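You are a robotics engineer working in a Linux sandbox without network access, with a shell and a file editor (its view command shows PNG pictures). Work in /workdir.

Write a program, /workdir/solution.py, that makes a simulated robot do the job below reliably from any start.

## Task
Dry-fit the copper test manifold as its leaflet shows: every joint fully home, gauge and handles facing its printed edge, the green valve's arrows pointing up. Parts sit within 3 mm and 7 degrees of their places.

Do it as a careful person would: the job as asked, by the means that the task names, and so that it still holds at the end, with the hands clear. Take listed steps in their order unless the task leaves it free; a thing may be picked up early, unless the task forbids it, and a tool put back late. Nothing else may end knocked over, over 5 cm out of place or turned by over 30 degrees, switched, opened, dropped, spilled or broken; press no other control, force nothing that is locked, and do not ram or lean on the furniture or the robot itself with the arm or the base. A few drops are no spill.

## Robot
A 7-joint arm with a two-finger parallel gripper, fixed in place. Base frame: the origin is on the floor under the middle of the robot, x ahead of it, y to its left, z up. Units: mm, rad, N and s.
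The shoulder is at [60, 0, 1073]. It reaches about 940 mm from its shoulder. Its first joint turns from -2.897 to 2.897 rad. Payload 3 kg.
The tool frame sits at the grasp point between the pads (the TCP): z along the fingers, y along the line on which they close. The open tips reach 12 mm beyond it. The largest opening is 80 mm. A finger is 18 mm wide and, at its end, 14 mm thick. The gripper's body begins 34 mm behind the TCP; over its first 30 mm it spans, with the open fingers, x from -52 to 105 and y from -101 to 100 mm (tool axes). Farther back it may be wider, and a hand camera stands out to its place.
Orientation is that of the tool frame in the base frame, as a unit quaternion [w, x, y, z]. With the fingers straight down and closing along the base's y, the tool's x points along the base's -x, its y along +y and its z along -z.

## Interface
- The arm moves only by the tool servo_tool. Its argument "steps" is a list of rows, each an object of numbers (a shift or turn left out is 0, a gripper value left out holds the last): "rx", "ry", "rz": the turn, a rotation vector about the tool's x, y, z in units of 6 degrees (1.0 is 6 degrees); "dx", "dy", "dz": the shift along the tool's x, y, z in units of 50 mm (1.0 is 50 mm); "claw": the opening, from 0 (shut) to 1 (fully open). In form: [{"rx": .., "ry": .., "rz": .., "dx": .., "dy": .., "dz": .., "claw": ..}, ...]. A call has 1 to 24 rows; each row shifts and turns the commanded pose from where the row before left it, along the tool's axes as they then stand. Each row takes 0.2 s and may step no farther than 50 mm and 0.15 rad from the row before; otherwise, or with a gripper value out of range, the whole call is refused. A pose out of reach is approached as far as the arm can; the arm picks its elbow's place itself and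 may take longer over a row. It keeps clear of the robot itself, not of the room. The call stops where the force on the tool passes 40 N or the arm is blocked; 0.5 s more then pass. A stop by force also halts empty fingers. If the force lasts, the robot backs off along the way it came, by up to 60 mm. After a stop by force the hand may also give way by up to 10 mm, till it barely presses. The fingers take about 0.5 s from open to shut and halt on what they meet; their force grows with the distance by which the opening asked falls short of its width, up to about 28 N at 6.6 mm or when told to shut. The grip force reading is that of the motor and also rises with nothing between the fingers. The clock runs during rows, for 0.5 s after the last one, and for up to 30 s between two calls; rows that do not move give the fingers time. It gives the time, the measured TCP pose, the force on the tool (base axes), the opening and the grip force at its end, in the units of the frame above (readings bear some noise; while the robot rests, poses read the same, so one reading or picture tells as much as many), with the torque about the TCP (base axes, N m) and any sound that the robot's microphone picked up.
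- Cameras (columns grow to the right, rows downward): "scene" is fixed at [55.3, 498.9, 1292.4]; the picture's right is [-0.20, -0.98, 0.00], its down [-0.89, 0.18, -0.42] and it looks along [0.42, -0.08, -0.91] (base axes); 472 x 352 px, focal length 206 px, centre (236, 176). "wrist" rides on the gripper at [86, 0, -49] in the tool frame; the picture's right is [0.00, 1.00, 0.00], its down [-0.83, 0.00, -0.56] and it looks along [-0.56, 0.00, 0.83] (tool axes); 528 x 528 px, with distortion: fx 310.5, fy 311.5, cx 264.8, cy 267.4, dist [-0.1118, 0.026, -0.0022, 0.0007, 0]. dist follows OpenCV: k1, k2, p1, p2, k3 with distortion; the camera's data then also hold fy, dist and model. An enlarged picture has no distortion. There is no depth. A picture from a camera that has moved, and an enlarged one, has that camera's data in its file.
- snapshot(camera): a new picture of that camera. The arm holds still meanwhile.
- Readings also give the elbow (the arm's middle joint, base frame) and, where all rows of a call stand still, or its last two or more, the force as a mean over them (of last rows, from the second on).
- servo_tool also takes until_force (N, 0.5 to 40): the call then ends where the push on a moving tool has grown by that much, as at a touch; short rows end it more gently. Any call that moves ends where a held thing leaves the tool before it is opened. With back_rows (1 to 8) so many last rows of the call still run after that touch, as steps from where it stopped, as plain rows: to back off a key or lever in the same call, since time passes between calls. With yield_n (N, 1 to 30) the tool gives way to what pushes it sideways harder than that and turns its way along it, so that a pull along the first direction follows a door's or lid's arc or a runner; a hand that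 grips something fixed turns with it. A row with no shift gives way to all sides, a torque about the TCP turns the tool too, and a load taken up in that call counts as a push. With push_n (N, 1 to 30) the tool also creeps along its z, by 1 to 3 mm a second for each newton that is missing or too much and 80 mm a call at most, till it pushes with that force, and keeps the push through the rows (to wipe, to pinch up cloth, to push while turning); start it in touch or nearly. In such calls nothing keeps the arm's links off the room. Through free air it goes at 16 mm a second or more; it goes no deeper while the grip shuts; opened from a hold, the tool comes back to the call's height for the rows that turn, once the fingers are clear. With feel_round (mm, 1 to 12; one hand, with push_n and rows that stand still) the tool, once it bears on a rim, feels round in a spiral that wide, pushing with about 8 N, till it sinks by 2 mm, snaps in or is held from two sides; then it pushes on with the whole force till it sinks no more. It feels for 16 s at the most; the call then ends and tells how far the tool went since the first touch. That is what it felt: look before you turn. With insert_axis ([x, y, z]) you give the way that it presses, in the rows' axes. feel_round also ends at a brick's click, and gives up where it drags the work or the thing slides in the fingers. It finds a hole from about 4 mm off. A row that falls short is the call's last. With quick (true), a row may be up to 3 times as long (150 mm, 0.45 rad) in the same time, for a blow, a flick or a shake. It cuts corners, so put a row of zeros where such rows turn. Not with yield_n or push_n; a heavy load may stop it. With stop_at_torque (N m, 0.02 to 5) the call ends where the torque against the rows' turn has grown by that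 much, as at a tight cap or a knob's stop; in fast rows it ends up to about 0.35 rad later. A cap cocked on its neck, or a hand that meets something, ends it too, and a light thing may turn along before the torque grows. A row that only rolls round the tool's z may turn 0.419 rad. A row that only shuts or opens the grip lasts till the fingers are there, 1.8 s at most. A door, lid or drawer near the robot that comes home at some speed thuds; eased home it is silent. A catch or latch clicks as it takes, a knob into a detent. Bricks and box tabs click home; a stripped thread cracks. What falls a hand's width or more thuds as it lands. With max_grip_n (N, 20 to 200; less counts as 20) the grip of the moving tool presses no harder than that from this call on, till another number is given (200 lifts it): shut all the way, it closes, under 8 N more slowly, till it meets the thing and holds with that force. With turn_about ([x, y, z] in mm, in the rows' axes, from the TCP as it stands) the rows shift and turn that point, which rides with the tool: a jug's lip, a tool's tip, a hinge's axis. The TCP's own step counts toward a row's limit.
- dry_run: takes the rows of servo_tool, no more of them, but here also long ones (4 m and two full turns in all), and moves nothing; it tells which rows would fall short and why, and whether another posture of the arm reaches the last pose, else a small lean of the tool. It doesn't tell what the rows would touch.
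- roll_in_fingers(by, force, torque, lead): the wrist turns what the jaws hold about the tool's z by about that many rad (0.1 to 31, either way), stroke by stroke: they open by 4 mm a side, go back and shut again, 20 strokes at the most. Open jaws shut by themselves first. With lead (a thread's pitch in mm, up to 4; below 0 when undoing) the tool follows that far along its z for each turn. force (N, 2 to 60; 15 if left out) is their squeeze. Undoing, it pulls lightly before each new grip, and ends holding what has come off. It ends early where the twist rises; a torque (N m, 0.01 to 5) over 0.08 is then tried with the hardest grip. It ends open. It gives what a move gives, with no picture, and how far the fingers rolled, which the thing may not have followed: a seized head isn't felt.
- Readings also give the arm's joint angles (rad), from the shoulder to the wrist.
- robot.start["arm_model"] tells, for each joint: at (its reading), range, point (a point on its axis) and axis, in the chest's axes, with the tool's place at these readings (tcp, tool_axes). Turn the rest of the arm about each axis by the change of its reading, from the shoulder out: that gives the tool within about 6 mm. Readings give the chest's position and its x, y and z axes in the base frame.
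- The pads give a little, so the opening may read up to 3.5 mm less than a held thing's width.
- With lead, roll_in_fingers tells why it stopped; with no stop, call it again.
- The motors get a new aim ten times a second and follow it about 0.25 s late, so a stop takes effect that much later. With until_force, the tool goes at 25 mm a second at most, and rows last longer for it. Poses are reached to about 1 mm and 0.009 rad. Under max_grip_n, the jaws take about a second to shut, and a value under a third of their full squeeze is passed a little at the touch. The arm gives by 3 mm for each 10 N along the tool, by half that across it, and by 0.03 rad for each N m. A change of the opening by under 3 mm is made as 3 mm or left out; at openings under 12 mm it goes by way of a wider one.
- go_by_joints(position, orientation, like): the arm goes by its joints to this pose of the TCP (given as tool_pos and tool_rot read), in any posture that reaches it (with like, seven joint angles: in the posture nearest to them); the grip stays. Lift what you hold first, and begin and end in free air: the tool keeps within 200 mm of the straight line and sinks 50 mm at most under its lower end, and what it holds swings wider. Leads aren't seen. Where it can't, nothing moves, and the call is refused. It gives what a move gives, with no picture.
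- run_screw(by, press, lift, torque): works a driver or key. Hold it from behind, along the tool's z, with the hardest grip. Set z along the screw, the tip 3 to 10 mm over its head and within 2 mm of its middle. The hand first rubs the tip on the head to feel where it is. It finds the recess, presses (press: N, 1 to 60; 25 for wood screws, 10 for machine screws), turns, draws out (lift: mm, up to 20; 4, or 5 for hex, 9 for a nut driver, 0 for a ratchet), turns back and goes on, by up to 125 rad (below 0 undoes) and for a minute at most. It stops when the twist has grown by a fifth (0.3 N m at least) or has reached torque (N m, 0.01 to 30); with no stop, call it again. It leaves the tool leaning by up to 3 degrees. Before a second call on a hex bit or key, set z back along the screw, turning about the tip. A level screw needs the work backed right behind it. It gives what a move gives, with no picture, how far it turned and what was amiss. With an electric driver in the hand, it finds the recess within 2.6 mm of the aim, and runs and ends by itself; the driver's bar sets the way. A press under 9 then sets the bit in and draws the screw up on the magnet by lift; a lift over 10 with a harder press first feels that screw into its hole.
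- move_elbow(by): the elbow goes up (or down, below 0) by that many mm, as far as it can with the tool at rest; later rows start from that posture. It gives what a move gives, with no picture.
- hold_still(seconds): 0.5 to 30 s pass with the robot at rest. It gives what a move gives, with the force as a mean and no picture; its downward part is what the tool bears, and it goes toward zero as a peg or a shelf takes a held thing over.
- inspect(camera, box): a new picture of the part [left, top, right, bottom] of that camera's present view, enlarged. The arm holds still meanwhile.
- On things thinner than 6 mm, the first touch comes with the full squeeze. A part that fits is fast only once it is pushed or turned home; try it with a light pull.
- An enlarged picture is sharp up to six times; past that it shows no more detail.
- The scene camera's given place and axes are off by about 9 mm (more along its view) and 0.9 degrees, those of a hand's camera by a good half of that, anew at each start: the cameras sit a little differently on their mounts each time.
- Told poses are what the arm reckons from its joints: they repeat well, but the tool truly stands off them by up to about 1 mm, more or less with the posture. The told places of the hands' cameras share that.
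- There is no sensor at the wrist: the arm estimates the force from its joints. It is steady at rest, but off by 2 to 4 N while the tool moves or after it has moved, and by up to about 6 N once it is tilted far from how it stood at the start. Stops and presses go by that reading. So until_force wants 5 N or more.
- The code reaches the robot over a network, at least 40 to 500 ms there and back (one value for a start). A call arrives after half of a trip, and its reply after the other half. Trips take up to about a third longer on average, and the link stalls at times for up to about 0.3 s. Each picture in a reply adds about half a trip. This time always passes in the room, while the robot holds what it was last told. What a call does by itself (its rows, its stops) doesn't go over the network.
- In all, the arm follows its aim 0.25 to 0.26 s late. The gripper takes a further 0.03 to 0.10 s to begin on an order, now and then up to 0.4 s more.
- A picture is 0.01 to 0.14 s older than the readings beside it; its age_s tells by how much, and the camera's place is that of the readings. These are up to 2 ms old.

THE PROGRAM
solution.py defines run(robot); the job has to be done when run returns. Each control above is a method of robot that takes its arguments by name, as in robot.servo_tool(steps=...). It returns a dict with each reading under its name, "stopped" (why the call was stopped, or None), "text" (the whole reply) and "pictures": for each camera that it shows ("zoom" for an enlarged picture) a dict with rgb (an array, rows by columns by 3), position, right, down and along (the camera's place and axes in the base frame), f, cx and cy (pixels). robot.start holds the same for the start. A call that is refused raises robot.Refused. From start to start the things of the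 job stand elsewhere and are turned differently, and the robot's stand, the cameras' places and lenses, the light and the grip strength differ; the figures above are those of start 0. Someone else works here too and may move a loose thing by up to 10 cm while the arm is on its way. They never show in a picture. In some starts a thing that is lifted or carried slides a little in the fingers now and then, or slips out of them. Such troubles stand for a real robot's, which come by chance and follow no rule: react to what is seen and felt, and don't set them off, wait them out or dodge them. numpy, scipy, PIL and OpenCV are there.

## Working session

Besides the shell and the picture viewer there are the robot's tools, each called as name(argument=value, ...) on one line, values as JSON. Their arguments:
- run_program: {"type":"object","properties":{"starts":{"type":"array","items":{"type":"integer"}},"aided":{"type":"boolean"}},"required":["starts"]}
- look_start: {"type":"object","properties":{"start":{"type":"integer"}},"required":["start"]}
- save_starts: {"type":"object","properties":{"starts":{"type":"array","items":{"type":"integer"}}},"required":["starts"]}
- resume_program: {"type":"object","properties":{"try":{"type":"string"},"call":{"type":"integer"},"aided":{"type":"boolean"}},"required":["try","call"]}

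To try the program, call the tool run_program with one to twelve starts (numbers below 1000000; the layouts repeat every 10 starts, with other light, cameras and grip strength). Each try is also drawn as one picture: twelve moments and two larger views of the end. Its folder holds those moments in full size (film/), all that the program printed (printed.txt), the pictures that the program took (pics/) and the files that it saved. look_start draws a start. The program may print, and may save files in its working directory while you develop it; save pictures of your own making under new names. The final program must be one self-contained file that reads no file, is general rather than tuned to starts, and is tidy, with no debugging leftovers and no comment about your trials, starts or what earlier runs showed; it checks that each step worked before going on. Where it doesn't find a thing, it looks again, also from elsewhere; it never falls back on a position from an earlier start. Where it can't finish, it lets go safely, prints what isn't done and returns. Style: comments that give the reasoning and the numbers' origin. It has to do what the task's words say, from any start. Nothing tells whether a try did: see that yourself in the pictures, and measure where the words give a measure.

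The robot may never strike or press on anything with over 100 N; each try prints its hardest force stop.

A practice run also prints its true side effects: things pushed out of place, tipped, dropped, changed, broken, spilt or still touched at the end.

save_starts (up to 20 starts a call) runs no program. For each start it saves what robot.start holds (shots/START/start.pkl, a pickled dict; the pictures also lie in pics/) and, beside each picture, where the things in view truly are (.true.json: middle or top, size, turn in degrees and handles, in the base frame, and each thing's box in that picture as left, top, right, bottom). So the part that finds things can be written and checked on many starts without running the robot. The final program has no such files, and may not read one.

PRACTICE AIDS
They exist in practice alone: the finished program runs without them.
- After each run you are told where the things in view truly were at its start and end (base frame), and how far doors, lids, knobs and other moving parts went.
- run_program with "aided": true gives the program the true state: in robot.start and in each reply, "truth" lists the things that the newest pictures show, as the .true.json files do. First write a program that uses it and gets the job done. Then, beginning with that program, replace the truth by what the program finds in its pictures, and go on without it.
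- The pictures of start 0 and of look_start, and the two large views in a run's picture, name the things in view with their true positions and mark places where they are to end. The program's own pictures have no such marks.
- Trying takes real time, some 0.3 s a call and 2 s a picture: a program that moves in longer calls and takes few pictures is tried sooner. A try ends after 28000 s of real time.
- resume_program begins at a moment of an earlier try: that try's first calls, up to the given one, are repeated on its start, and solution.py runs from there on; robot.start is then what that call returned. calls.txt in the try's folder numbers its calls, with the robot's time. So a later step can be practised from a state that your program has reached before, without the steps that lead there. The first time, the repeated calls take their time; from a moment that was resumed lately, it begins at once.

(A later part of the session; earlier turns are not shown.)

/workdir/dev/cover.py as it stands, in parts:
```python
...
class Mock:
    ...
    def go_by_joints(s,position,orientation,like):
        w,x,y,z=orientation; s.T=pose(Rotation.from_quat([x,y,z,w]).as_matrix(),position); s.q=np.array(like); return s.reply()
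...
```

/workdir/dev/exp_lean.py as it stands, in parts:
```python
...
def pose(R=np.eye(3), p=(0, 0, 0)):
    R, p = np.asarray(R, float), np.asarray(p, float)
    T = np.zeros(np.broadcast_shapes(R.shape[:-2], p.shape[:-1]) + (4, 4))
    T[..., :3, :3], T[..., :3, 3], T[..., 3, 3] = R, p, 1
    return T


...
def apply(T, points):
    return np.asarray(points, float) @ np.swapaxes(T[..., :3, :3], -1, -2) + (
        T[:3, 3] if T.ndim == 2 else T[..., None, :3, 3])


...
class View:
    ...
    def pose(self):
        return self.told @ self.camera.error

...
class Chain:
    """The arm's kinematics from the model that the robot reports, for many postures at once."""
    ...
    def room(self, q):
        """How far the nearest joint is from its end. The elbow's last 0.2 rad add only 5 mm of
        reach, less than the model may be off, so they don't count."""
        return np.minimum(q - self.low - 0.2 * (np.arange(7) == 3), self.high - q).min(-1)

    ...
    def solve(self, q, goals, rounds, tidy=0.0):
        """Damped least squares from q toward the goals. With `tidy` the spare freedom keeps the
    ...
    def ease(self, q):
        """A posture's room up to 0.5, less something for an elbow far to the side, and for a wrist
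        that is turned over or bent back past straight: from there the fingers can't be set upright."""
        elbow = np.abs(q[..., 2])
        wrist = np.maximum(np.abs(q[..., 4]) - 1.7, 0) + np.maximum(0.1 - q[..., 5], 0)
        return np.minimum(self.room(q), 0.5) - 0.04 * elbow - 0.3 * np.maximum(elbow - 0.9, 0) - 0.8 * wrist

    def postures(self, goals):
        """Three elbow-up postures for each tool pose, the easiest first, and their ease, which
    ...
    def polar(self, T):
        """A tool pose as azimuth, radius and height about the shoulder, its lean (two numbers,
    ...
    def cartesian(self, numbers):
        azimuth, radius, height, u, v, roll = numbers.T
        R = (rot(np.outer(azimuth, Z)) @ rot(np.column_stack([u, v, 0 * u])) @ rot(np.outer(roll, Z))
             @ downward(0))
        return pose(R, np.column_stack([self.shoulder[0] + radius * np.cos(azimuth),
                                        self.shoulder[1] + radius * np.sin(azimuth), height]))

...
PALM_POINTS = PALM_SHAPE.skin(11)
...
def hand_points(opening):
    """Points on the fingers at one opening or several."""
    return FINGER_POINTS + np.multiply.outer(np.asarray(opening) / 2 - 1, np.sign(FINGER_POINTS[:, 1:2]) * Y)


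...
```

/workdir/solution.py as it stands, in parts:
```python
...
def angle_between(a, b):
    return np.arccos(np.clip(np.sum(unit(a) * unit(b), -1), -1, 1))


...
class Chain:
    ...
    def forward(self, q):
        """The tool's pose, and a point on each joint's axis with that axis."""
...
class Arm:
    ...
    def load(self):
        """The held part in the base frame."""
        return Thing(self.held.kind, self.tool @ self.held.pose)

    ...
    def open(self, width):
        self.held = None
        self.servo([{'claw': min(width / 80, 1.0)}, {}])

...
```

```bash
cd /workdir; cat src/g_plan.py
```

```text
# ----------------------------------------------------------------------------- planning

PALM_SHAPE = Shape(PALM)
PALM_POINTS = PALM_SHAPE.skin(11)
FINGER_POINTS = Shape(fingers(2)).skin(4.5)
PLAY = 13.0         # how much wider than a part the fingers open to go round it
LIFT = 46.0         # a part goes straight up and down by so much, out of a cup or onto a joint
CLOSE = 5.0         # a push begins so far from the part
STAND_OFF = 70.0    # from so far back along the fingers, the hand camera looks straight at a part
TO_CAMERA = unit(np.array([86.0, 0, -49]))      # from the TCP, in the tool's axes


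def hand_points(opening):
    """Points on the fingers at one opening or several."""
    return FINGER_POINTS + np.multiply.outer(np.asarray(opening) / 2 - 1, np.sign(FINGER_POINTS[:, 1:2]) * Y)


def opening_for(width, skew):
    """How far the fingers (18 mm wide) open for a part that lies askew between them."""
    return np.minimum(width / np.cos(skew) + 18 * np.tan(abs(skew)) + PLAY, 80)


def skewed(T, skew):
    return pose(rot(Z * skew) @ T[..., :3, :3], T[..., :3, 3])


class Grips:
    """All ways to hold one kind of part: tool poses in its frame, with widths and costs."""

    def __init__(self, kind):
        columns = zip(*(self.on_site(kind, site) for site in kind.sites))
        self.poses, self.widths, self.costs = (np.concatenate(column) for column in columns)
        self.levers = kind.heft * np.cross(apply(inverse(self.poses), kind.balance[None])[:, 0], Y)

    @staticmethod
    def on_site(kind, site):
        length, axis = np.linalg.norm(site.b - site.a), unit(site.b - site.a)
        if site.across is None:
            closings = rot(np.outer(np.arange(1 if kind.spins else 16) * np.pi / 8, axis)) @ frame_along(axis)[:, 0]
        else:
            closings = [site.across, -site.across]
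        stops = site.a + np.outer(np.linspace(-3, length + 3, int(min(length, 60) / 4.5) + 3), axis)
        poses, costs = [], []
        for y in closings:
            for z in rot(np.outer(np.arange(32) * np.pi / 16, y)) @ frame_along(y)[:, 0]:
                # Only a part that may have to be turned over is ever held from below.
                if z[2] > 0.2 and kind is not CHECK:
                    continue
                # Stopping short of the middle lets the tips clear the bench beside a lying part.
                aside = z - (z @ axis) * axis
                for short in (0, 3, 5.6, 8.2) if np.linalg.norm(aside) > 0.5 else (0,):
                    poses.append(pose(np.column_stack([np.cross(y, z), y, z]), stops - short * unit(aside)))
                    costs.append(np.full(len(stops), site.cost + 0.04 * short))
        poses, costs = np.concatenate(poses), np.concatenate(costs)

        # The pads span x from -8.3 to 8.3 and z from -5.6 to 10.1; their outer millimetre doesn't count.
        spine = apply(inverse(poses), np.linspace(site.a, site.b, int(length) + 1))
        touch = ((np.abs(spine[..., 0]) < 7.4) & (np.abs(spine[..., 2] - 2.25) < 6.9)).sum(1)
        poses, costs = poses[touch >= 6], (costs + 1.2 * ramp(touch, 14, 0))[touch >= 6]

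        # Neither the closing fingers nor the palm may meet any other bit of the part.
        skin, free = kind.shape.skin(3), []
        for chunk in np.array_split(inverse(poses), len(poses) // 400 + 1):
            points = apply(chunk, skin)
            x, y, z = np.abs(points[..., 0]), np.abs(points[..., 1]), points[..., 2]
            outer = (site.width + PLAY) / 2 + np.where(z < -8, 29, 17)
            swept = (x < np.where(z < -8, 12.5, 10.5)) & (z < 13.5) & (y > site.width / 2 + 0.5) & (y < outer)
            swept[z < -28] |= PALM_SHAPE.gap(points[z < -28].T) < 4
            free.append(~swept.any(1))
        free = np.concatenate(free)
        return poses[free], np.full(free.sum(), float(site.width)), costs[free]


grips_of = lru_cache(None)(Grips)


def equivalents(kind, flips=True):
    """The turns that leave a part as it was."""
    spins = pose(rot(np.outer(np.arange(24 if kind.spins else 1) * np.pi / 12, Z)))
    return np.concatenate([spins @ flip for flip in kind.same[:2 if flips else 1]])


def alike(part):
    """All poses that a part may be said to have; if it spins, they include those that lie level."""
    roll = heading(part.pose[2]) if part.kind.spins else 0.0
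    return part.pose @ pose(rot(Z * roll)) @ equivalents(part.kind)


# The poses in which a move may find or leave a part, a fee for each, and how much the hand's lean
# counts there. A lying part may also be taken askew: the closing pads turn it square to themselves.
End = namedtuple('End', 'poses fees weight skew', defaults=[0.0])

# A way to take a part to a goal. `grip` is the tool's pose in the part's frame; `source` and
# `goal` are the part's poses as it's taken and as it's put.
Move = namedtuple('Move', 'part grip width skew source goal cost')


class Planner:
    """Chooses grips, viewpoints and ways that keep the arm clear of what the scene holds."""

    def __init__(self, chain):
        self.chain, self.bench = chain, -np.inf
        self.refused = []       # tool poses that the arm turned out not to reach
        self.pushes_made = 0

    def slack(self, poses, points, things):
        """The room (mm) to spare at each tool pose, for the palm and for these points on the
        fingers and their load. The palm's points are coarser and it swings more, so it needs more."""
        tips, palm = apply(poses, points), apply(poses, PALM_POINTS)
        return np.min([np.minimum(gap(tips, things) - 1, tips[..., 2] - self.bench).min(1),
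                       0.7 * (np.minimum(gap(palm, things, 30) - 3, palm[..., 2] - self.bench).min(1) - 4)], 0)

    def link_slack(self, postures, things):
        """The room to spare between the wrist and forearm, taken as balls of 62 mm, and the things
        or the robot's own column."""
        _, points, axes = self.chain.forward(postures)
        wrist, fore = points[:, 5], unit(points[:, 3] - points[:, 5])
        balls = np.stack([wrist, wrist + 65 * axes[:, 5], wrist - 65 * axes[:, 5], points[:, 6] - 120 * axes[:, 6]]
                         + [wrist + along * fore for along in (80, 160, 240)], 1)
        room = np.minimum(gap(balls, things, 80), balls[..., 2] - self.bench)
        column = np.clip(balls, self.chain.shoulder - 1e3 * Z, self.chain.shoulder + 80 * Z)
        return np.minimum(room.min(1) - 62, np.linalg.norm(balls - column, axis=2)[:, :4].min(1) - 215)

    def reach_costs(self, poses, things):
        """Little where the arm reaches a pose at ease, infinite where it can't."""
        postures, ease = (values[:, 0] for values in self.chain.postures(poses))
        fine = (ease > -0.25) & (self.link_slack(postures, things) > 6)
        for T in self.refused:
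            fine &= np.abs(poses - T)[:, :3].dot([150, 150, 150, 1]).max(1) > 50
        return np.where(fine, 6 * (0.5 - ease) ** 2, np.inf)

    def visit_costs(self, poses, openings, things, leaving=False):
        """The cost of bringing the open hand to each pose along its fingers, if it can also rise
        from there with a load and back out. For leaving a part, half the way out does at a pinch."""
        costs = np.zeros(len(poses))
        stations = (0, 0, 1.5), (1, 0, 0.5), (0, 1, 0), (1 / 3, 0, 0), (2 / 3, 0, 0), (0, 0.5, 0), (1, 1, 0)
        for back, up, weight in stations:
            live = np.flatnonzero(np.isfinite(costs))
            if len(live):
                moved = shifted(poses[live] @ pose(p=-back * STAND_OFF * Z), up * LIFT * Z)
                slack = self.slack(moved, hand_points(openings[live]), things)
                costs[live] += np.where(slack > 4.5 * back + up, weight * np.exp(-np.abs(slack) / 3.5), np.inf)
        live = np.flatnonzero(np.isfinite(costs))
        if len(live):
            stops = np.concatenate([poses[live] @ pose(p=-back * STAND_OFF * Z) for back in (0, 0.5, 1)])
            there, halfway, out = self.reach_costs(stops, things).reshape(3, -1)
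            costs[live] += np.maximum(there, np.minimum(out, halfway + 2) if leaving else out)
        return costs

    def lean_costs(self, grips, places, weight):
        """For each grip and place of the part, a cost for the hand's lean, and for the lever by
        which the part's weight swivels it between the pads (the wheel valve creeps at 15 mm), and
        for a camera right over it, which sees neither its tilt nor the joint below. It's infinite
        if the hand would lie flat, reach into the bench or be too far out."""
        up = np.einsum('pj,gjk->gpk', places[:, 2], grips.poses)
        room = self.chain.most_room(*(np.einsum('pij,gj->gpi', places[:, :3], grips.poses[..., k]) for k in (3, 2)))
        corners = np.vstack([box.corners for box in PALM[:4]])
        lowest = np.min([up[..., :3] @ corner for corner in corners], 0) - 4
        lowest = np.minimum(lowest, 12 * up[..., 2] - 9 * np.abs(up[..., 0])) + up[..., 3]
        lean = np.arccos(np.clip(-up[..., 2], -1, 1))
        moment = np.einsum('gpk,gk->gp', up[..., :3], grips.levers)
        blind = ramp(up[..., :3] @ TO_CAMERA, 0.9, 0.99)
        costs = weight * ((lean / 0.8) ** 2 + (moment / 14) ** 2 + 3 * weight * blind) + ramp(room, 0.5, 0) ** 2
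        return np.where((lean < 1.65) & (lowest > self.bench) & (room > 0.08), costs, np.inf)

    def plan(self, part, things, goal=None, source=None, limit=9.0):
        """The cheapest Move that takes the part from where it is (or from another End) to the goal,
        or None; without a goal, the cheapest way to take hold of it. Each grip's costs at both
        ends begin as lower bounds. The most promising are worked out in full, till a finished
        grip is near enough to the best bound; the longer that takes, the less it asks."""
        grips = grips_of(part.kind)
        ends = [source or End(alike(part), 0.0, 0.5)] + ([goal] if goal else [])
        costs = [self.lean_costs(grips, end.poses, end.weight) + end.fees for end in ends]
        if ends[0].skew:
            costs[0][grips.widths >= 50] = np.inf       # taken by its ends, it would jam instead
        known = [np.isinf(cost) for cost in costs]

        def totals(costs):
            return grips.costs + sum(cost.min(1) for cost in costs)

        for enough in np.arange(0.2, 6, 0.1):
            sure = [np.where(done, cost, np.inf) for cost, done in zip(costs, known)]
            best, least = totals(sure).argmin(), totals(sure).min()
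            if least < min(totals(costs).min() + enough, limit):
                places = [end.poses[cost[best].argmin()] for end, cost in zip(ends, sure)]
                return Move(part, grips.poses[best], grips.widths[best], ends[0].skew, places[0], places[-1], least)
            if totals(costs).min() >= limit:
                return None
            for end, cost, done in zip(ends, costs, known):
                # What each grip would cost with each place, if its other end is at its best. A
                # little chance spreads the work over different grips.
                hope = np.where(done, np.inf, cost + (totals(costs) - np.minimum(cost.min(1), 1e3))[:, None]).ravel()
                order = np.flatnonzero(hope < min(least, limit))
                order = order[np.argsort(hope[order] + enough * RANDOM.random(len(order)))[:120]]
                g, p = np.unravel_index(order, cost.shape)
                tools = skewed(end.poses[p] @ grips.poses[g], end.skew)
                openings = opening_for(grips.widths[g], end.skew)
                cost[g, p] += self.visit_costs(tools, openings, things + [part] if end.skew else things, end is goal)
                done[g, p] = True
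        return None

    def take(self, part, things, limit=9.0):
        """A good way to take hold of a part, askew if need be, or None."""
        best = None
        for skew in (0, 0.35, -0.35, 0.7, -0.7):
            source = End(alike(part), 3 * abs(skew), 0.5, skew)
            best = self.plan(part, things, source=source, limit=best.cost if best else limit) or best
            if best and best.cost < 4:
                break
        return best

    def place(self, held, opening, things, goals, fees):
        """The goal that is cheapest for a part already in the hand, or None."""
        tools = goals @ inverse(held.pose)
        costs = fees + angle_between(tools[:, :3, 2], -Z) ** 2
        costs += self.visit_costs(tools, np.full(len(tools), opening), things)
        return goals[costs.argmin()] if np.isfinite(costs.min()) else None

    def plan_push(self, part, way, things, stick=None):
        """The tool pose from which the shut fingertips, or a stick that they hold, going along `way`,
        push the part through about its balance point; None if the hand or the part has no room."""
        ahead, middle, skin = unit(way), apply(part.pose, part.kind.balance), part.skin(3)
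        pusher, opening = (stick.skin(3), 16.0) if stick else (hand_points(0), 0.0)
        # It may slide along an edge at a slight angle.
        lengths = np.arange(0, np.linalg.norm(way), 10)
        room = gap(skin + lengths[:, None, None] * ahead, things).min(1)
        if (room < min(room[0], 0) - 1.5 - lengths / 7).any():
            return None
        axes = np.array([ahead, np.cross(Z, ahead), Z])
        skin = (skin - middle) @ axes.T
        lane = skin[np.abs(skin[:, 1]) < 16]
        # The same poses are tried each time, so that answers for different things can be compared.
        dice = np.random.default_rng(self.pushes_made)
        leans, headings = dice.normal(0, 0.35, (1500, 3)) * (X + Y), np.outer(dice.uniform(-np.pi, np.pi, 1500), Z)
        poses, costs = [], []
        for lean, R in zip(leans, rot(leans) @ rot(headings) @ downward(0)):
            tips = pusher @ (axes @ R).T
            rise = skin[:, 2].min() + dice.uniform(2.5, 0.4 * np.ptp(lane[:, 2])) - tips[:, 2].min()
            tips = tips[tips[:, 2] + rise < lane[:, 2].max() + 3]
            front, aside = tips[tips[:, 0] > tips[:, 0].max() - 3], dice.uniform(-11, 11)
            place = lane[:, 0].min() - CLOSE - front[:, 0].max(), aside - front[:, 1].mean(), rise
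            poses.append(pose(R, middle + place @ axes))
            costs.append(lean @ lean + abs(aside) / 8 + 4 / (np.ptp(front[:, 1]) + 4))
        poses, costs = np.array(poses), np.array(costs)
        for share in np.linspace(0, 1, len(lengths) // 3 + 2):
            live = np.flatnonzero(np.isfinite(costs))
            around, moved = things if share else things + [part], shifted(poses[live], share * way)
            costs[live] += self.visit_costs(moved, np.full(len(live), opening), around) / 3
            if stick and len(live):
                costs[live[self.slack(moved, pusher, around) < 1]] = np.inf
        return poses[costs.argmin()] if np.isfinite(costs.min()) else None

    def viewpoints(self, camera, target, distances, pitches, things, lowest=0.0):
        """Tool poses from which the camera looks at the target, the directions of those looks,
        and their costs."""
        radial = heading(target - self.chain.shoulder)
        tilt = np.arcsin(camera.in_tool[2, 2])      # how far it looks down when the fingers do
        poses, costs = [], []
        for turn in np.arange(12) * np.pi / 6:
            for pitch in np.radians(pitches):
                R = downward(radial + turn, tilt - pitch)
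                for k, distance in enumerate(distances):
                    eye = target - distance * R @ camera.in_tool[:3, 2]
                    poses.append(pose(R, eye - R @ camera.in_tool[:3, 3]))
                    costs.append(0.4 * k)
        poses, costs = np.array(poses), np.array(costs)
        fine = (self.slack(poses, hand_points(80), things) > 18) & (poses[:, 2, 3] > lowest)
        poses, costs = poses[fine], costs[fine]
        if len(poses):
            costs = costs + self.reach_costs(poses, things)
        poses, costs = poses[np.isfinite(costs)], costs[np.isfinite(costs)]
        return poses, poses[:, :3, :3] @ camera.in_tool[:3, 2], costs

    def climb(self, T, height, points, things):
        """Clear legs from a pose up to a height, or None. A hand that leans in under something
        has to back out first."""
        need, back = min(self.slack(T[None], points, things)[0] - 2, 0), -STAND_OFF * T[:3, 2]
        for way in (0 * back, back, back * (X + Y), 2 * back):
            legs = [line(T, shifted(T, way)), line(shifted(T, way), self.raised(shifted(T, way), height))]
            if all(self.slack(leg, points, things).min() > need for leg in legs):
                return legs

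    def passable(self, path, points, things, margin):
        """Whether a path leaves the margin to spare; at its ends there may be less, if that soon grows."""
        slack, steps = self.slack(path, points, things), np.arange(len(path))
        need = np.minimum(max(slack[0], 4) - 1.5 + steps, max(slack[-1], 4) - 1.5 + steps[::-1])
        return (slack > np.minimum(need, margin)).all()

    def ways(self, start, goal, points, things, ceiling):
        """Ways from start to goal that are clear for the hand and its load, the lowest first: up,
        across and down, each leg as a list of poses. Tight ways come last."""
        direct = self.chain.arc(start, goal)
        for margin in (12, 6):
            if len(direct) < 3 or self.passable(direct, points, things, margin):
                yield [direct]
            for height in np.arange(min(start[2, 3], goal[2, 3], ceiling - 30) + 25, ceiling + 25, 28):
                up, down = (self.climb(T, height, points, things) for T in (start, goal))
                if up and down:
                    across = self.chain.arc(up[-1][-1], down[-1][-1])
                    if self.passable(across, points, things, margin):
                        yield up + [across] + backward(down)

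    def routes(self, posture, start, goal, onward, points, things, ceiling):
        """Of the lowest few ways, those that the arm can follow from a posture, and on to the pose
        `onward`; each with the posture in which it ends."""
        for _, legs in zip(range(6), self.ways(start, goal, points, things, ceiling)):
            postures = self.chain.follow(posture, np.concatenate(legs + [line(goal, onward)]))
            if postures is not None:
                room, slack = self.chain.room(postures), self.link_slack(postures, things)
                if room.min() > min(0.05, room[0] - 0.01) and slack.min() > min(0, slack[0] - 3):
                    yield legs, postures[-1]

    def raised(self, T, height):
        """The pose lifted to a height; at the edge of the arm's reach it's also drawn inward."""
        out = (T[:3, 3] - self.chain.shoulder) * [1, 1, 0]
        lift = max(height - T[2, 3], 0)
        inward = np.clip(np.linalg.norm(out) - 700, 0, 0.6 * max(lift - 80, 0))
        return shifted(T, lift * Z - inward * unit(out))

    def wriggle(self, posture, T, points, things):
        """A pose close by that is higher and leaves more room to the hand and the joints, or None."""
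        steps = RANDOM.uniform(-1, 1, (400, 6)) * (np.arange(400) > 0)[:, None]     # the first stays put
        poses = pose(rot(0.07 * steps[:, 3:]) @ T[:3, :3], T[:3, 3] + 9 * steps[:, :3])
        postures, left = self.chain.solve(np.tile(posture, (400, 1)), poses, 4)
        slack = np.minimum(self.slack(poses, points, things), self.link_slack(postures, things))
        gains = poses[:, 2, 3] + 2 * np.minimum(slack, 15) + 300 * np.minimum(self.chain.room(postures), 0.4)
        best = np.argmax(np.where((left < 1) & (slack > min(slack[0] - 0.3, 1)), gains, -np.inf))
        return poses[best] if best else None

    def way_up(self, posture, T, points, things, ceiling):
        """A route from a pose to one high over the bench, and its last posture, or None. It ends
        upright if it can; a hand that still leans hangs lower, so it goes higher."""
        azimuth, radius, _, u, v, roll = self.chain.polar(T)
        easy = np.clip(roll, 0.6 - self.chain.high[6], -0.6 - self.chain.low[6])
        tops = (0, 640, easy), (0.5, 560, roll), (1, 480, roll), (0, 520, easy / 2), (1.4, 480, roll)
        for keep, farthest, turn in tops:
            height = ceiling + 80 * min(keep * np.hypot(u, v), 1)
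            numbers = azimuth, np.clip(radius, 420, farthest), height, keep * u, keep * v, turn
            top = self.chain.cartesian(np.array([numbers]))[0]
            for route in self.routes(posture, T, top, top, points, things, ceiling):
                return route
```

```bash
cd /workdir; cat > /tmp/diag.py <<'EOF'

def run(robot):
    np.set_printoptions(precision=2, suppress=True, linewidth=200)
    s = robot.start
    print(s['text'])
    print(s.keys())
    start = pickle_start()
    chain = Chain(start)
    def tool(now):
        w, x, y, z = now['tool_rot']
        return pose(Rotation.from_quat([x, y, z, w]).as_matrix(), now['tool_pos'])
    T0, q0 = tool(s), np.array(s['joint angles'])
    print('polar', chain.polar(T0), 'q', q0, 'low', chain.low, 'high', chain.high, 'ease', chain.ease(q0))
    def swing(T, q):
        x, y, z, w = Rotation.from_matrix(T[:3, :3]).as_quat().tolist()
        try:
            return robot.go_by_joints(position=T[:3, 3].tolist(), orientation=[w, x, y, z], like=list(map(float, q)))
        except robot.Refused as e:
            return str(e)
    for roll in np.arange(-2.6, 2.7, 0.65):
        roll = roll - (chain.low[6] + chain.high[6]) / 2
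        T = chain.cartesian(np.array([[-0.06, 500, T0[2, 3], 0, 0, roll]]))[0]
        (qs,), (ease,) = chain.postures(T[None])
        r = swing(T, qs[0])
        print('roll %.2f' % roll, qs[0], ease, r if isinstance(r, str) else ('ok', np.array(r['joint angles']), r['t']))
        if not isinstance(r, str):
            b = swing(T0, q0)
            print('    back', b if isinstance(b, str) else np.array(b['joint angles']) - q0)
EOF
python - <<'EOF'
import pickle,glob,base64
import os
print(glob.glob('/workdir/shots/*')[:30])
EOF
sed -n 1,60p dev/dlib.py; cat dev/hooks.py
```

```text
['/workdir/shots/3', '/workdir/shots/8', '/workdir/shots/5', '/workdir/shots/17', '/workdir/shots/9', '/workdir/shots/2', '/workdir/shots/11', '/workdir/shots/13', '/workdir/shots/6', '/workdir/shots/14', '/workdir/shots/19', '/workdir/shots/7', '/workdir/shots/0', '/workdir/shots/10', '/workdir/shots/18', '/workdir/shots/15', '/workdir/shots/12', '/workdir/shots/16', '/workdir/shots/4', '/workdir/shots/1']
import pickle,json,glob,sys,time
def log(*a,**k): print(*[np.round(x,2) if isinstance(x,(float,np.ndarray,np.floating)) else x for x in a],flush=True)
for _f in sorted(glob.glob('/workdir/src/*.py')): exec(compile(open(_f).read(),_f,'exec'))
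np.set_printoptions(suppress=True,precision=2,linewidth=170)
def draw(view,pts,im=None,s=2,col=(0,255,0),cam=False):
    if im is None: im=cv2.resize(view.rgb[:,:,::-1],None,fx=s,fy=s,interpolation=cv2.INTER_CUBIC)
    uv=view.pixels(pts) if cam else view.project(pts)
    for u in uv[view.inside(uv)]:
        cv2.circle(im,tuple(int(round(c)) for c in ((u+0.5)*s-0.5)*4),3,col,-1,cv2.LINE_AA,2)
    return im
def grid(ims,cols,name,flip=False):
    h=max(i.shape[0] for i in ims); w=max(i.shape[1] for i in ims)
    ims=[np.pad(i[::-1,::-1] if flip else i,((0,h-i.shape[0]),(0,w-i.shape[1]),(0,0))) for i in ims]
    while len(ims)%cols: ims.append(ims[0]*0)
    cv2.imwrite(name,np.vstack([np.hstack(ims[i:i+cols]) for i in range(0,len(ims),cols)]))
CAM = pose([[0, -.8266, -.5627], [1, 0, 0], [0, -.5627, .8266]], [85.9, 0, -48.3])
def loadcal(f,cam=None):
    cam=cam or Camera(CAM); vs=[]
    for tag,p,R,w,q,pic in pickle.load(open(f,'rb')):
        v=cam.take(pic,w); v.tag=tag; v.q=q; v.wide=pic.get('dist') is not None; vs.append(v)
    return cam,vs
def freefit(views,build,x0,prior,spreads,pitch=1.5,occl=None,rounds=3,verbose=False):
    """build(x,view)->(shape,T camera-from-model); dimensions may depend on x"""
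    x=np.array(x0,float); x0=x.copy(); prior=np.array(prior,float)
    for spread in spreads:
      for _ in range(rounds):
        H=np.diag(1/prior**2); g=(x0-x)/prior**2; res=[]
        for v in views:
            def pts(x):
                sh,T=build(x,v); eye=inverse(T)[:3,3]
                f=[s.edges(eye,pitch) for s in sh.solids]
                return sh,T,eye,np.vstack([a for a,b in f]),np.vstack([b for a,b in f])
            sh,T,eye,P,Tn=pts(x)
            aside=0.05*unit(np.cross(P-eye,Tn))
            seen=~(sh.hides(eye,P+aside)&sh.hides(eye,P-aside))
            seen&=v.inside(v.pixels(apply(T,P)),4)
            if occl: seen&=~occl(v,apply(T,P))
            if seen.sum()<5: continue
            uv=v.pixels(apply(T,P[seen])); al=unit(v.pixels(apply(T,P[seen]+0.2*Tn[seen]))-uv); n=np.column_stack([-al[:,1],al[:,0]])
            scale=v.K[0,0]/apply(T,P[seen])[:,2].mean(); width=max(spread*scale,0.8)
            off,w=Sight(v,None,None).nearest_edges(uv,n,width)
            res.append(np.median(np.abs(off[w>0.5]))/scale if (w>0.5).any() else np.nan)
            w=w/(1+(off/(0.7*width))**2)**2/max(0.6*scale,1.5)**2
            J=np.zeros((len(uv),len(x)))
            for i in range(len(x)):
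                if prior[i]<1e-5: continue
                for sg in (1,-1):
                    d=np.zeros(len(x)); d[i]=sg*prior[i]*1e-4
                    _,T2,_,P2,_=pts(x+d)
                    if len(P2)==len(P):
                        J[:,i]=((v.pixels(apply(T2,P2[seen]))-uv)*n).sum(1)/d[i]; break
            J[np.abs(J).max(1)>1e4]=0
            H+=J.T@(J*w[:,None]); g+=J.T@(w*off)
        C=np.linalg.inv(H); x+=C@g
      if verbose: print(spread,x,np.array(res))
    return x,np.sqrt(np.diag(C)),np.array(res)
def six(x): return pose(rot(x[3:6]),x[:3])
def ortho(v,O,u,w,ur,wr,s=6,step=10,marks=None):
    """metric picture of the plane through O with axes u (right), w (up)"""
    U=np.arange(ur[0],ur[1],1/s); W=np.arange(wr[1],wr[0],-1/s)


# ---- development hooks
import pickle as _pk, time as _tm, sys as _sy
cv2.setNumThreads(1)
np.set_printoptions(suppress=True, precision=2, linewidth=200)
_LOG = open('log.txt', 'w'); _T0 = _tm.time(); _EV = []; _JOB = []; _TR = [None]; _N = [0]
def _f(x):
    if isinstance(x, (float, np.floating)): return f'{x:.2f}'
    if isinstance(x, (list, tuple)): return '(' + ' '.join(_f(y) for y in x) + ')'
    return str(x)
def log(*a):
    s = ' '.join(_f(x) for x in a); _LOG.write(f'[{_N[0]} {_tm.time()-_T0:.0f}s] ' + s + '\n'); _LOG.flush()
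_NAMES = {'short copper riser':'short riser','medium copper riser':'medium riser','long copper riser':'long riser','blue ball cock':'ball cock','air silencer':'silencer','manifold gauge':'gauge'}
def tr(thing):
    T = _TR[0]
    if not T: return ''
    T = T['things'] if isinstance(T, dict) else T
    c = [t for t in T if _NAMES.get(t['name'], t['name']) == thing.kind.name]
    if not c: return 'T:none'
    t = min(c, key=lambda t: np.linalg.norm(thing.centre - t['centre']))
    d = np.array(t['centre']) - thing.centre
    return 'T:%s yaw %s tilt %d/%d' % (d.round(1), '-' if thing.kind.spins else round(float(np.degrees(wrap(np.radians(t['yaw']) - heading(thing.pose[:3, 0])))), 1), t['tilt'], round(np.degrees(angle_between(thing.pose[:3, 2], Z))))
def trace(arm, args):
    r = arm.now
    if r['stopped'] and 'until_force' not in args and 'push_n' not in args or 'heard' in r['text'] or 'short' in r['text']:
        log('  reply', r['stopped'], r['text'].split(']]')[-1][-200:].strip())
def _state(job):
    sc, arm = job.scene, job.arm
    d = dict(error=arm.camera.error, cast=arm.camera.cast, in_tool=arm.camera.in_tool, opening=arm.opening, tool=arm.tool, q=arm.now['joint angles'],
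             held=arm.held and (arm.held.kind.name, arm.held.pose.copy()), refused=list(arm.planner.refused))
    if sc: d.update(manifold=sc.manifold.pose, furniture=[(t.kind.name, t.pose) for t in sc.furniture], loose=[(t.kind.name, t.pose, t.merit) for t in sc.loose],
                    fitted=[(SLOTS.index(s), t.pose) for s, t in sc.fitted.items()])
    return d
class _Spy:
    def __init__(s, robot): s._r = robot; s.start = robot.start; s.Refused = robot.Refused
    def __getattr__(s, name):
        f = getattr(s._r, name)
        def g(**k):
            _N[0] += 1
            if _JOB:
                with open('states.pkl', 'ab') as h: _pk.dump((_N[0], name, k if name != 'servo_tool' else {a: b for a, b in k.items() if a != 'steps'}, _state(_JOB[0])), h)
            r = f(**k)
            if 'truth' in r and name in ('inspect', 'snapshot'):
                _TR[0] = r['truth']
                with open('truth.pkl', 'ab') as h: _pk.dump((_N[0], r['truth']), h)
            return r
        return g
_init = Job.__init__
def _new(self, robot): _init(self, _Spy(robot)); _JOB.append(self); _pk.dump({k: v for k, v in robot.start.items() if k != 'pictures'}, open('start.pkl', 'wb'))
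Job.__init__ = _new
def report(job):
    sc = job.scene; np.save('places.npy', sc.places)
    log('furniture', [(t.kind.name, sc.local(t.pose[:3, 3])[:2].round(), round(t.merit, 2)) for t in sc.furniture], len(sc.places))
    for t in sc.loose: log('  ', t.kind.name, sc.local(t.centre).round(), round(np.degrees(angle_between(t.pose[:3, 2], Z))), t.merit)
def finish(job):
    print('fitted', len(job.scene.fitted) if job.scene else None, 'calls', _N[0], 'real', round(_tm.time() - _T0), 'cpu', round(_tm.process_time()))
```

```bash
cd /workdir; python - <<'EOF'
import pickle
s=pickle.load(open('shots/9/start.pkl','rb'))
d={k:s[k] for k in ('arm_model','chest axes','chest position')}
open('/tmp/diag0.py','w').write('\n\ndef pickle_start():\n    return %r\n'%d)
print(d)
EOF
cat src/*.py /tmp/diag0.py /tmp/diag.py > solution.py; python -c "import ast;ast.parse(open('solution.py').read())"
```

```text
{'arm_model': {'at': [0.64717, -0.06004, 0.00436, 2.29336, 0.00122, 0.9074, 0.65345], 'range': [[-2.86234, 2.86234], [-1.72788, 1.72788], [-2.86234, 2.86234], [0.10472, 3.03687], [-2.86234, 2.86234], [-0.57596, 3.12414], [-3.64774, 2.07694]], 'point': [[60.0, 0.0, 0.0], [60.0, 0.0, 0.0], [44.9, -11.4, 315.4], [110.4, 38.5, 320.4], [391.5, 252.9, 149.2], [391.5, 252.9, 149.2], [461.5, 306.3, 42.3]], 'axis': [[0.0, 0.0, 1.0], [-0.6029, 0.7978, 0.0], [-0.0479, -0.0362, 0.9982], [-0.6064, 0.7951, -0.0003], [0.627, 0.478, -0.6151], [-0.6058, 0.7956, 0.0007], [0.0002, 0.0011, -1.0]], 'slides': [False, False, False, False, False, False, False], 'tcp': [461.5, 306.4, -57.7], 'tool_axes': [[-1.0, 0.0026, -0.0002], [0.0026, 1.0, 0.0011], [0.0002, 0.0011, -1.0]]}, 'chest axes': [[1.0, -0.0002, 0.0], [0.0002, 1.0, 0.0], [0.0, 0.0, 1.0]], 'chest position': [0.0, 0.0, 1072.8]}
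```

resume_program(try="051_start5129", call=500)

```text
start 5129: the program ran to its end; ended at 1027 s after 9 calls; force stops 0; side effects: mf short2 is still touched; picture: runs/052_start5129/film.png
truly, at the start (base frame, mm): short copper riser middle [534.0, 316.0, 774.0], turned 162.0 degrees; blue ball cock middle [390.0, 45.0, 760.0], turned -158.0 degrees; short copper riser middle [403.0, 177.0, 755.0], turned -33.0 degrees; manifold gauge middle [602.0, -24.0, 789.0], turned 124.0 degrees; medium copper riser middle [577.0, 360.0, 785.0], turned -82.0 degrees; wheel valve middle [319.0, -121.0, 757.0], turned 157.0 degrees; hose tail middle [341.0, 358.0, 755.0], turned 13.0 degrees; medium copper riser middle [569.0, 414.0, 785.0], turned -82.0 degrees; check valve middle [469.0, -26.0, 759.0], turned -2.0 degrees; short copper riser middle [313.0, 401.0, 755.0], turned -2.0 degrees; return bend middle [471.0, 587.0, 763.0], turned 149.0 degrees; long copper riser middle [561.0, 469.0, 821.0], turned -82.0 degrees; short copper riser middle [527.0, 32.0, 774.0], turned 89.0 degrees; blue ball cock middle [478.0, -330.0, 760.0], turned 95.0 degrees; short copper riser middle [591.0, 551.0, 755.0], turned -118.0 degrees; air silencer middle [685.0, 73.0, 755.0], turned -89.0 degrees
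truly, at the end (base frame, mm): blue ball cock middle [550.0, 270.0, 834.0], turned -90.0 degrees; short copper riser middle [559.0, 270.0, 871.0], turned 14.0 degrees; manifold gauge middle [340.0, 671.0, 770.0], turned -22.0 degrees; medium copper riser middle [559.0, 195.0, 810.0], turned -84.0 degrees; wheel valve middle [535.0, 195.0, 856.0], turned -90.0 degrees; hose tail middle [341.0, 358.0, 755.0], turned 13.0 degrees; check valve middle [560.0, 120.0, 858.0], turned 152.0 degrees; short copper riser middle [314.0, 401.0, 1099.0], turned -3.0 degrees; return bend middle [471.0, 587.0, 763.0], turned 149.0 degrees; long copper riser middle [560.0, 45.0, 845.0], turned 156.0 degrees; blue ball cock middle [551.0, -30.0, 834.0], turned -90.0 degrees; short copper riser middle [591.0, 551.0, 755.0], turned -118.0 degrees; air silencer middle [340.0, 550.0, 755.0], turned -143.0 degrees; pipe board middle [475.0, 401.0, 747.0], turned -82.0 degrees
t: 1025.2
tool_pos: [314.1, 400.8, 1118.9]
tool_rot: [0.0, 0.963, -0.269, -0.001]
force: [-2.4, 0.1, -1.4]
wrist_torque: [0.04, -0.18, 0.0]
grip_width: 15.3
grip_force: 22.0
joint angles: [-0.979, 0.518, 2.14, 2.203, -0.452, 1.267, -1.227]
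elbow: [184.0, -59.0, 1368.9]
joints allow a turn about the tool's z of: [3.491, -2.793]
chest position: [0.0, -0.0, 1072.9]
chest axes: [[1.0, 0.0, 0.0], [0.0, 1.0, 0.0], [0.0, 0.0, 1.0]]
dict_keys(['stopped', 'text', 't', 'tool_pos', 'tool_rot', 'force', 'wrist_torque', 'grip_width', 'grip_force', 'joint angles', 'elbow', "joints allow a turn about the tool's z of", 'chest position', 'chest axes', 'pictures', 'arm_model'])
polar [   1.01  474.57 1118.9     0.      0.      1.59] q [-0.98  0.52  2.14  2.2  -0.45  1.27 -1.23] low [-2.86 -1.73 -2.86  0.5  -2.86 -0.58 -3.65] high [2.86 1.73 2.86 3.04 2.86 3.12 2.08] ease 0.04239999999999994
roll -1.81 [-0.18 -0.18  0.11  2.14  0.02  1.17  1.8 ] [0.27 0.27 0.27] it found no way there; nothing moved
roll -1.16 [-0.06 -0.18  0.    2.14 -0.    1.17  1.16] [0.5 0.5 0.5] it found no way there; nothing moved
roll -0.51 [-0.06 -0.18  0.    2.14 -0.    1.17  0.51] [0.5 0.5 0.5] it found no way there; nothing moved
roll 0.14 [-0.06 -0.18  0.    2.14 -0.    1.17 -0.14] [0.5 0.5 0.5] it found no way there; nothing moved
roll 0.79 [-0.06 -0.18  0.    2.14 -0.    1.17 -0.79] [0.5 0.5 0.5] it found no way there; nothing moved
roll 1.44 [-0.06 -0.18  0.    2.14 -0.    1.17 -1.44] [0.5 0.5 0.5] it found no way there; nothing moved
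roll 2.09 [-0.06 -0.18  0.    2.14 -0.    1.17 -2.09] [0.5 0.5 0.5] it found no way there; nothing moved
roll 2.74 [-0.06 -0.18  0.    2.14 -0.    1.17 -2.74] [0.5 0.5 0.5] it found no way there; nothing moved
roll 3.39 [ 0.06 -0.18 -0.11  2.14 -0.02  1.17 -3.37] [0.27 0.27 0.27] it found no way there; nothing moved
```

```bash
cd /workdir; export OMP_NUM_THREADS=1 OPENBLAS_NUM_THREADS=1; cp dev/bak/final_050.py solution.py; cat > dev/m1.py <<'EOF'
from dlib import *
s=pickle.load(open('/workdir/shots/9/start.pkl','rb')); ch=Chain(s)
q0=np.array([-0.979, 0.518, 2.14, 2.203, -0.452, 1.267, -1.227])
T0=ch.forward(q0[None])[0][0]; print(T0[:3,3])
def show(q0,q1):
    qs=np.linspace(q0,q1,11); T,p,_=ch.forward(qs); P=T[:,:3,3]
    d=P[-1]-P[0]; t=np.clip((P-P[0])@d/max(d@d,1e-6),0,1); dev=np.linalg.norm(P-P[0]-t[:,None]*d,axis=1)
    print(q1,'dev',dev.max().round(),'sink',(min(P[0,2],P[-1,2])-P[:,2].min()).round(),'z',P[:,2].round(), 'lean',angle_between(T[:,:3,2],-Z).max().round(2))
show(q0,np.array([-0.06,-0.18,0,2.14,0,1.17,-0.14]))
show(q0,ch.postures(T0[None])[0][0,0])
EOF
cd dev; python m1.py; grep -c "" /workdir/runs/0[34]*/log.txt | tail -5
```

```text
[ 313.71  401.03 1118.79]
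[-0.06 -0.18  0.    2.14  0.    1.17 -0.14] dev 155.0 sink 141.0 z [1119. 1067. 1025.  995.  979.  977.  989. 1013. 1045. 1084. 1123.] lean 0.32
[ 1.01 -0.25  0.    2.22  0.    1.17 -1.59] dev 148.0 sink 148.0 z [1119. 1063. 1018.  987.  972.  971.  985. 1010. 1043. 1081. 1119.] lean 0.35
/workdir/runs/044_start143/log.txt:311
/workdir/runs/044_start144/log.txt:303
/workdir/runs/048_start3312/log.txt:326
/workdir/runs/048_start3313/log.txt:315
/workdir/runs/049_start3313/log.txt:50
```

```bash
cd /workdir; export OMP_NUM_THREADS=1 OPENBLAS_NUM_THREADS=1; cat dev/ed.py; cat > dev/m2.py <<'EOF'
from dlib import *
s=pickle.load(open('/workdir/shots/9/start.pkl','rb')); ch=Chain(s)
rng=np.random.default_rng(1)
def stages(a,b,n):
    q=np.linspace(a,b,n+1); T=ch.forward(q)[0]
    T[:,2,3]=np.maximum(T[:,2,3],T[[0,-1],2,3].min())
    return ch.solve(q,T,8)[0]
def stages2(a,b,n):
    q=np.linspace(a,b,n+1); T=ch.forward(q)[0]
    P=ch.polar(T); W=np.linspace(P[0],P[-1],n+1); W[:,0]=P[:,0]; W[:,5]=P[:,5]; W[:,1]=np.clip(P[:,1],420,640)
    W[[0,-1]]=P[[0,-1]]
    return ch.solve(q,ch.cartesian(W),10)[0]
def judge(Q):
    qs=np.concatenate([np.linspace(a,b,9) for a,b in zip(Q,Q[1:])]); T,p,_=ch.forward(qs); P=T[:,:3,3]
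    seg=P[:,2].reshape(-1,9); 
    low=apply(T,np.vstack([PALM_POINTS[::7],hand_points(80)[::9]]))[...,2].min()
    return (np.minimum(seg[:,0],seg[:,-1])-seg.min(1)).max(), min(P[0,2],P[-1,2])-low, np.hypot(*(P-ch.shoulder)[:,:2].T).min(),np.hypot(*(P-ch.shoulder)[:,:2].T).max(), angle_between(T[:,:3,2],-Z).max(), np.abs(np.diff(Q,axis=0)).max()
def top(): return ch.cartesian(np.array([[rng.uniform(-0.9,1.9),rng.uniform(420,640),1080+rng.uniform(0,100),0,0,rng.uniform(-1.4,3)]]))
R=[];keep=[]
while len(R)<400:
    A=top(); q=rng.uniform(ch.low,ch.high); q[3]=2.1; q[5]=1; q[4]*=0.3; q[1]*=0.4
    q,left=ch.solve(q[None],A,40)
    if left[0]>1 or ch.room(q)[0]<0.02 or abs(q[0,1])>1.1: continue
    b=ch.postures(top())[0][0,0]
    d=judge(np.array([q[0],b]))
    if d[0]<50: continue
    R.append([d,judge(stages(q[0],b,6)),judge(stages2(q[0],b,6))]); keep.append((q[0],b))
R=np.array(R)
for i in range(3):
    print('sag/seg, hand below, rmin, rmax, lean, step'); print(np.percentile(R[:,i],[0,5,50,95,99,100],axis=0))
pickle.dump(keep,open('/tmp/keep.pkl','wb'))
EOF
cd dev; python m2.py
```

```text
def sub(f,*pairs):
    f='/workdir/src/'+f.replace('.py','')+'.py'; s=open(f).read()
    for a,b in zip(pairs[::2],pairs[1::2]):
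        assert s.count(a)==1,(s.count(a),a)
        s=s.replace(a,b)
    open(f,'w').write(s)
def between(f,a,b,new):
    f='/workdir/src/'+f.replace('.py','')+'.py'; s=open(f).read(); assert s.count(a)==1,(s.count(a),a); i=s.index(a); j=s.index(b,i+1) if b else len(s)
    open(f,'w').write(s[:i]+new+s[j:])
sag/seg, hand below, rmin, rmax, lean, step
[[ 50.02  61.25 373.78 426.25   0.12   1.34]
 [ 56.33  74.84 419.58 459.79   0.17   1.67]
 [114.07 137.67 467.42 550.04   0.31   2.42]
 [185.19 214.8  558.85 630.03   0.54   3.91]
 [212.29 241.11 603.61 637.89   0.62   4.31]
 [217.48 254.34 619.56 639.32   0.67   4.48]]
sag/seg, hand below, rmin, rmax, lean, step
[[  2.24  12.6  373.78 426.25   0.12   0.23]
 [  3.66  18.43 419.58 459.82   0.18   0.3 ]
 [  8.05  33.32 467.47 550.19   0.33   0.55]
 [ 51.22  79.63 558.85 630.03   0.59   0.94]
 [ 60.25  95.06 603.61 637.89   0.69   0.99]
 [ 74.37 115.39 619.56 639.32   0.78   1.18]]
sag/seg, hand below, rmin, rmax, lean, step
[[  0.12  12.   378.17 426.25   0.01   0.26]
 [  3.85  12.   396.85 459.82   0.01   0.42]
 [ 73.82  76.89 465.97 549.91   0.2    1.03]
 [159.52 178.92 558.85 630.03   0.5    1.48]
 [170.49 192.6  603.61 637.89   0.53   1.55]
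 [174.93 210.39 619.56 639.32   0.54   1.57]]
```

```bash
cd /workdir; export OMP_NUM_THREADS=1 OPENBLAS_NUM_THREADS=1; cat > dev/m3.py <<'EOF'
from dlib import *
s=pickle.load(open('/workdir/shots/9/start.pkl','rb')); ch=Chain(s)
def stages(a,b,n=6):
    q=np.linspace(a,b,n+1)[:,None]+np.outer(np.arange(0,0.9,0.03),[0,0,0,-1,0,1,0])
    z=ch.forward(q.reshape(-1,7))[0][:,2,3].reshape(n+1,-1)
    return q[np.arange(n+1),np.argmax(z>=z[[0,-1],0].min(),1)]
def hub(a,b):
    h=np.array([a[0],0,a[2],1.9,0,np.pi-1.9,a[6]]); h2=h.copy(); h2[[0,2]]=a[0]+a[2],0
    return np.array([a,h,h2,b])
def judge(Q):
    qs=np.concatenate([np.linspace(a,b,9) for a,b in zip(Q,Q[1:])]); T,p,_=ch.forward(qs); P=T[:,:3,3]
    seg=P[:,2].reshape(-1,9); 
    low=apply(T,np.vstack([PALM_POINTS[::7],hand_points(80)[::9]]))[...,2].min()
    return (np.minimum(seg[:,0],seg[:,-1])-seg.min(1)).max(), min(P[0,2],P[-1,2])-low, np.hypot(*(P-ch.shoulder)[:,:2].T).min(),np.hypot(*(P-ch.shoulder)[:,:2].T).max(), angle_between(T[:,:3,2],-Z).max(), np.abs(np.diff(Q,axis=0)).max(),ch.room(Q[1:-1]).min()
keep=pickle.load(open('/tmp/keep.pkl','rb'))
for f in (stages,hub):
    R=np.array([judge(f(a,b)) for a,b in keep])
    print('sag/seg, hand below, rmin, rmax, lean, step, room'); print(np.percentile(R,[0,5,50,95,99,100],axis=0))
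EOF
cd dev; python m3.py
```

```text
sag/seg, hand below, rmin, rmax, lean, step, room
[[  0.23  12.   420.34 468.98   0.12   0.22   0.3 ]
 [  1.38  12.   423.98 488.64   0.17   0.28   0.55]
 [  4.03  23.37 469.4  554.33   0.33   0.41   0.84]
 [  8.25  37.47 558.85 630.03   0.6    0.65   1.02]
 [ 10.27  41.56 606.83 638.35   0.66   0.72   1.07]
 [ 11.57  45.82 623.62 639.32   0.73   0.75   1.1 ]]
sag/seg, hand below, rmin, rmax, lean, step, room
[[  0.    12.   420.34 560.54   0.     1.34  -2.76]
 [  0.    12.   423.98 560.54   0.     1.65  -1.95]
 [  0.    12.   469.4  560.59   0.01   2.21   0.72]
 [  0.    34.36 553.14 630.03   0.05   4.82   1.14]
 [  0.    44.04 560.52 637.89   0.06   6.72   1.14]
 [  0.    48.32 560.54 639.32   0.07   7.16   1.14]]
```

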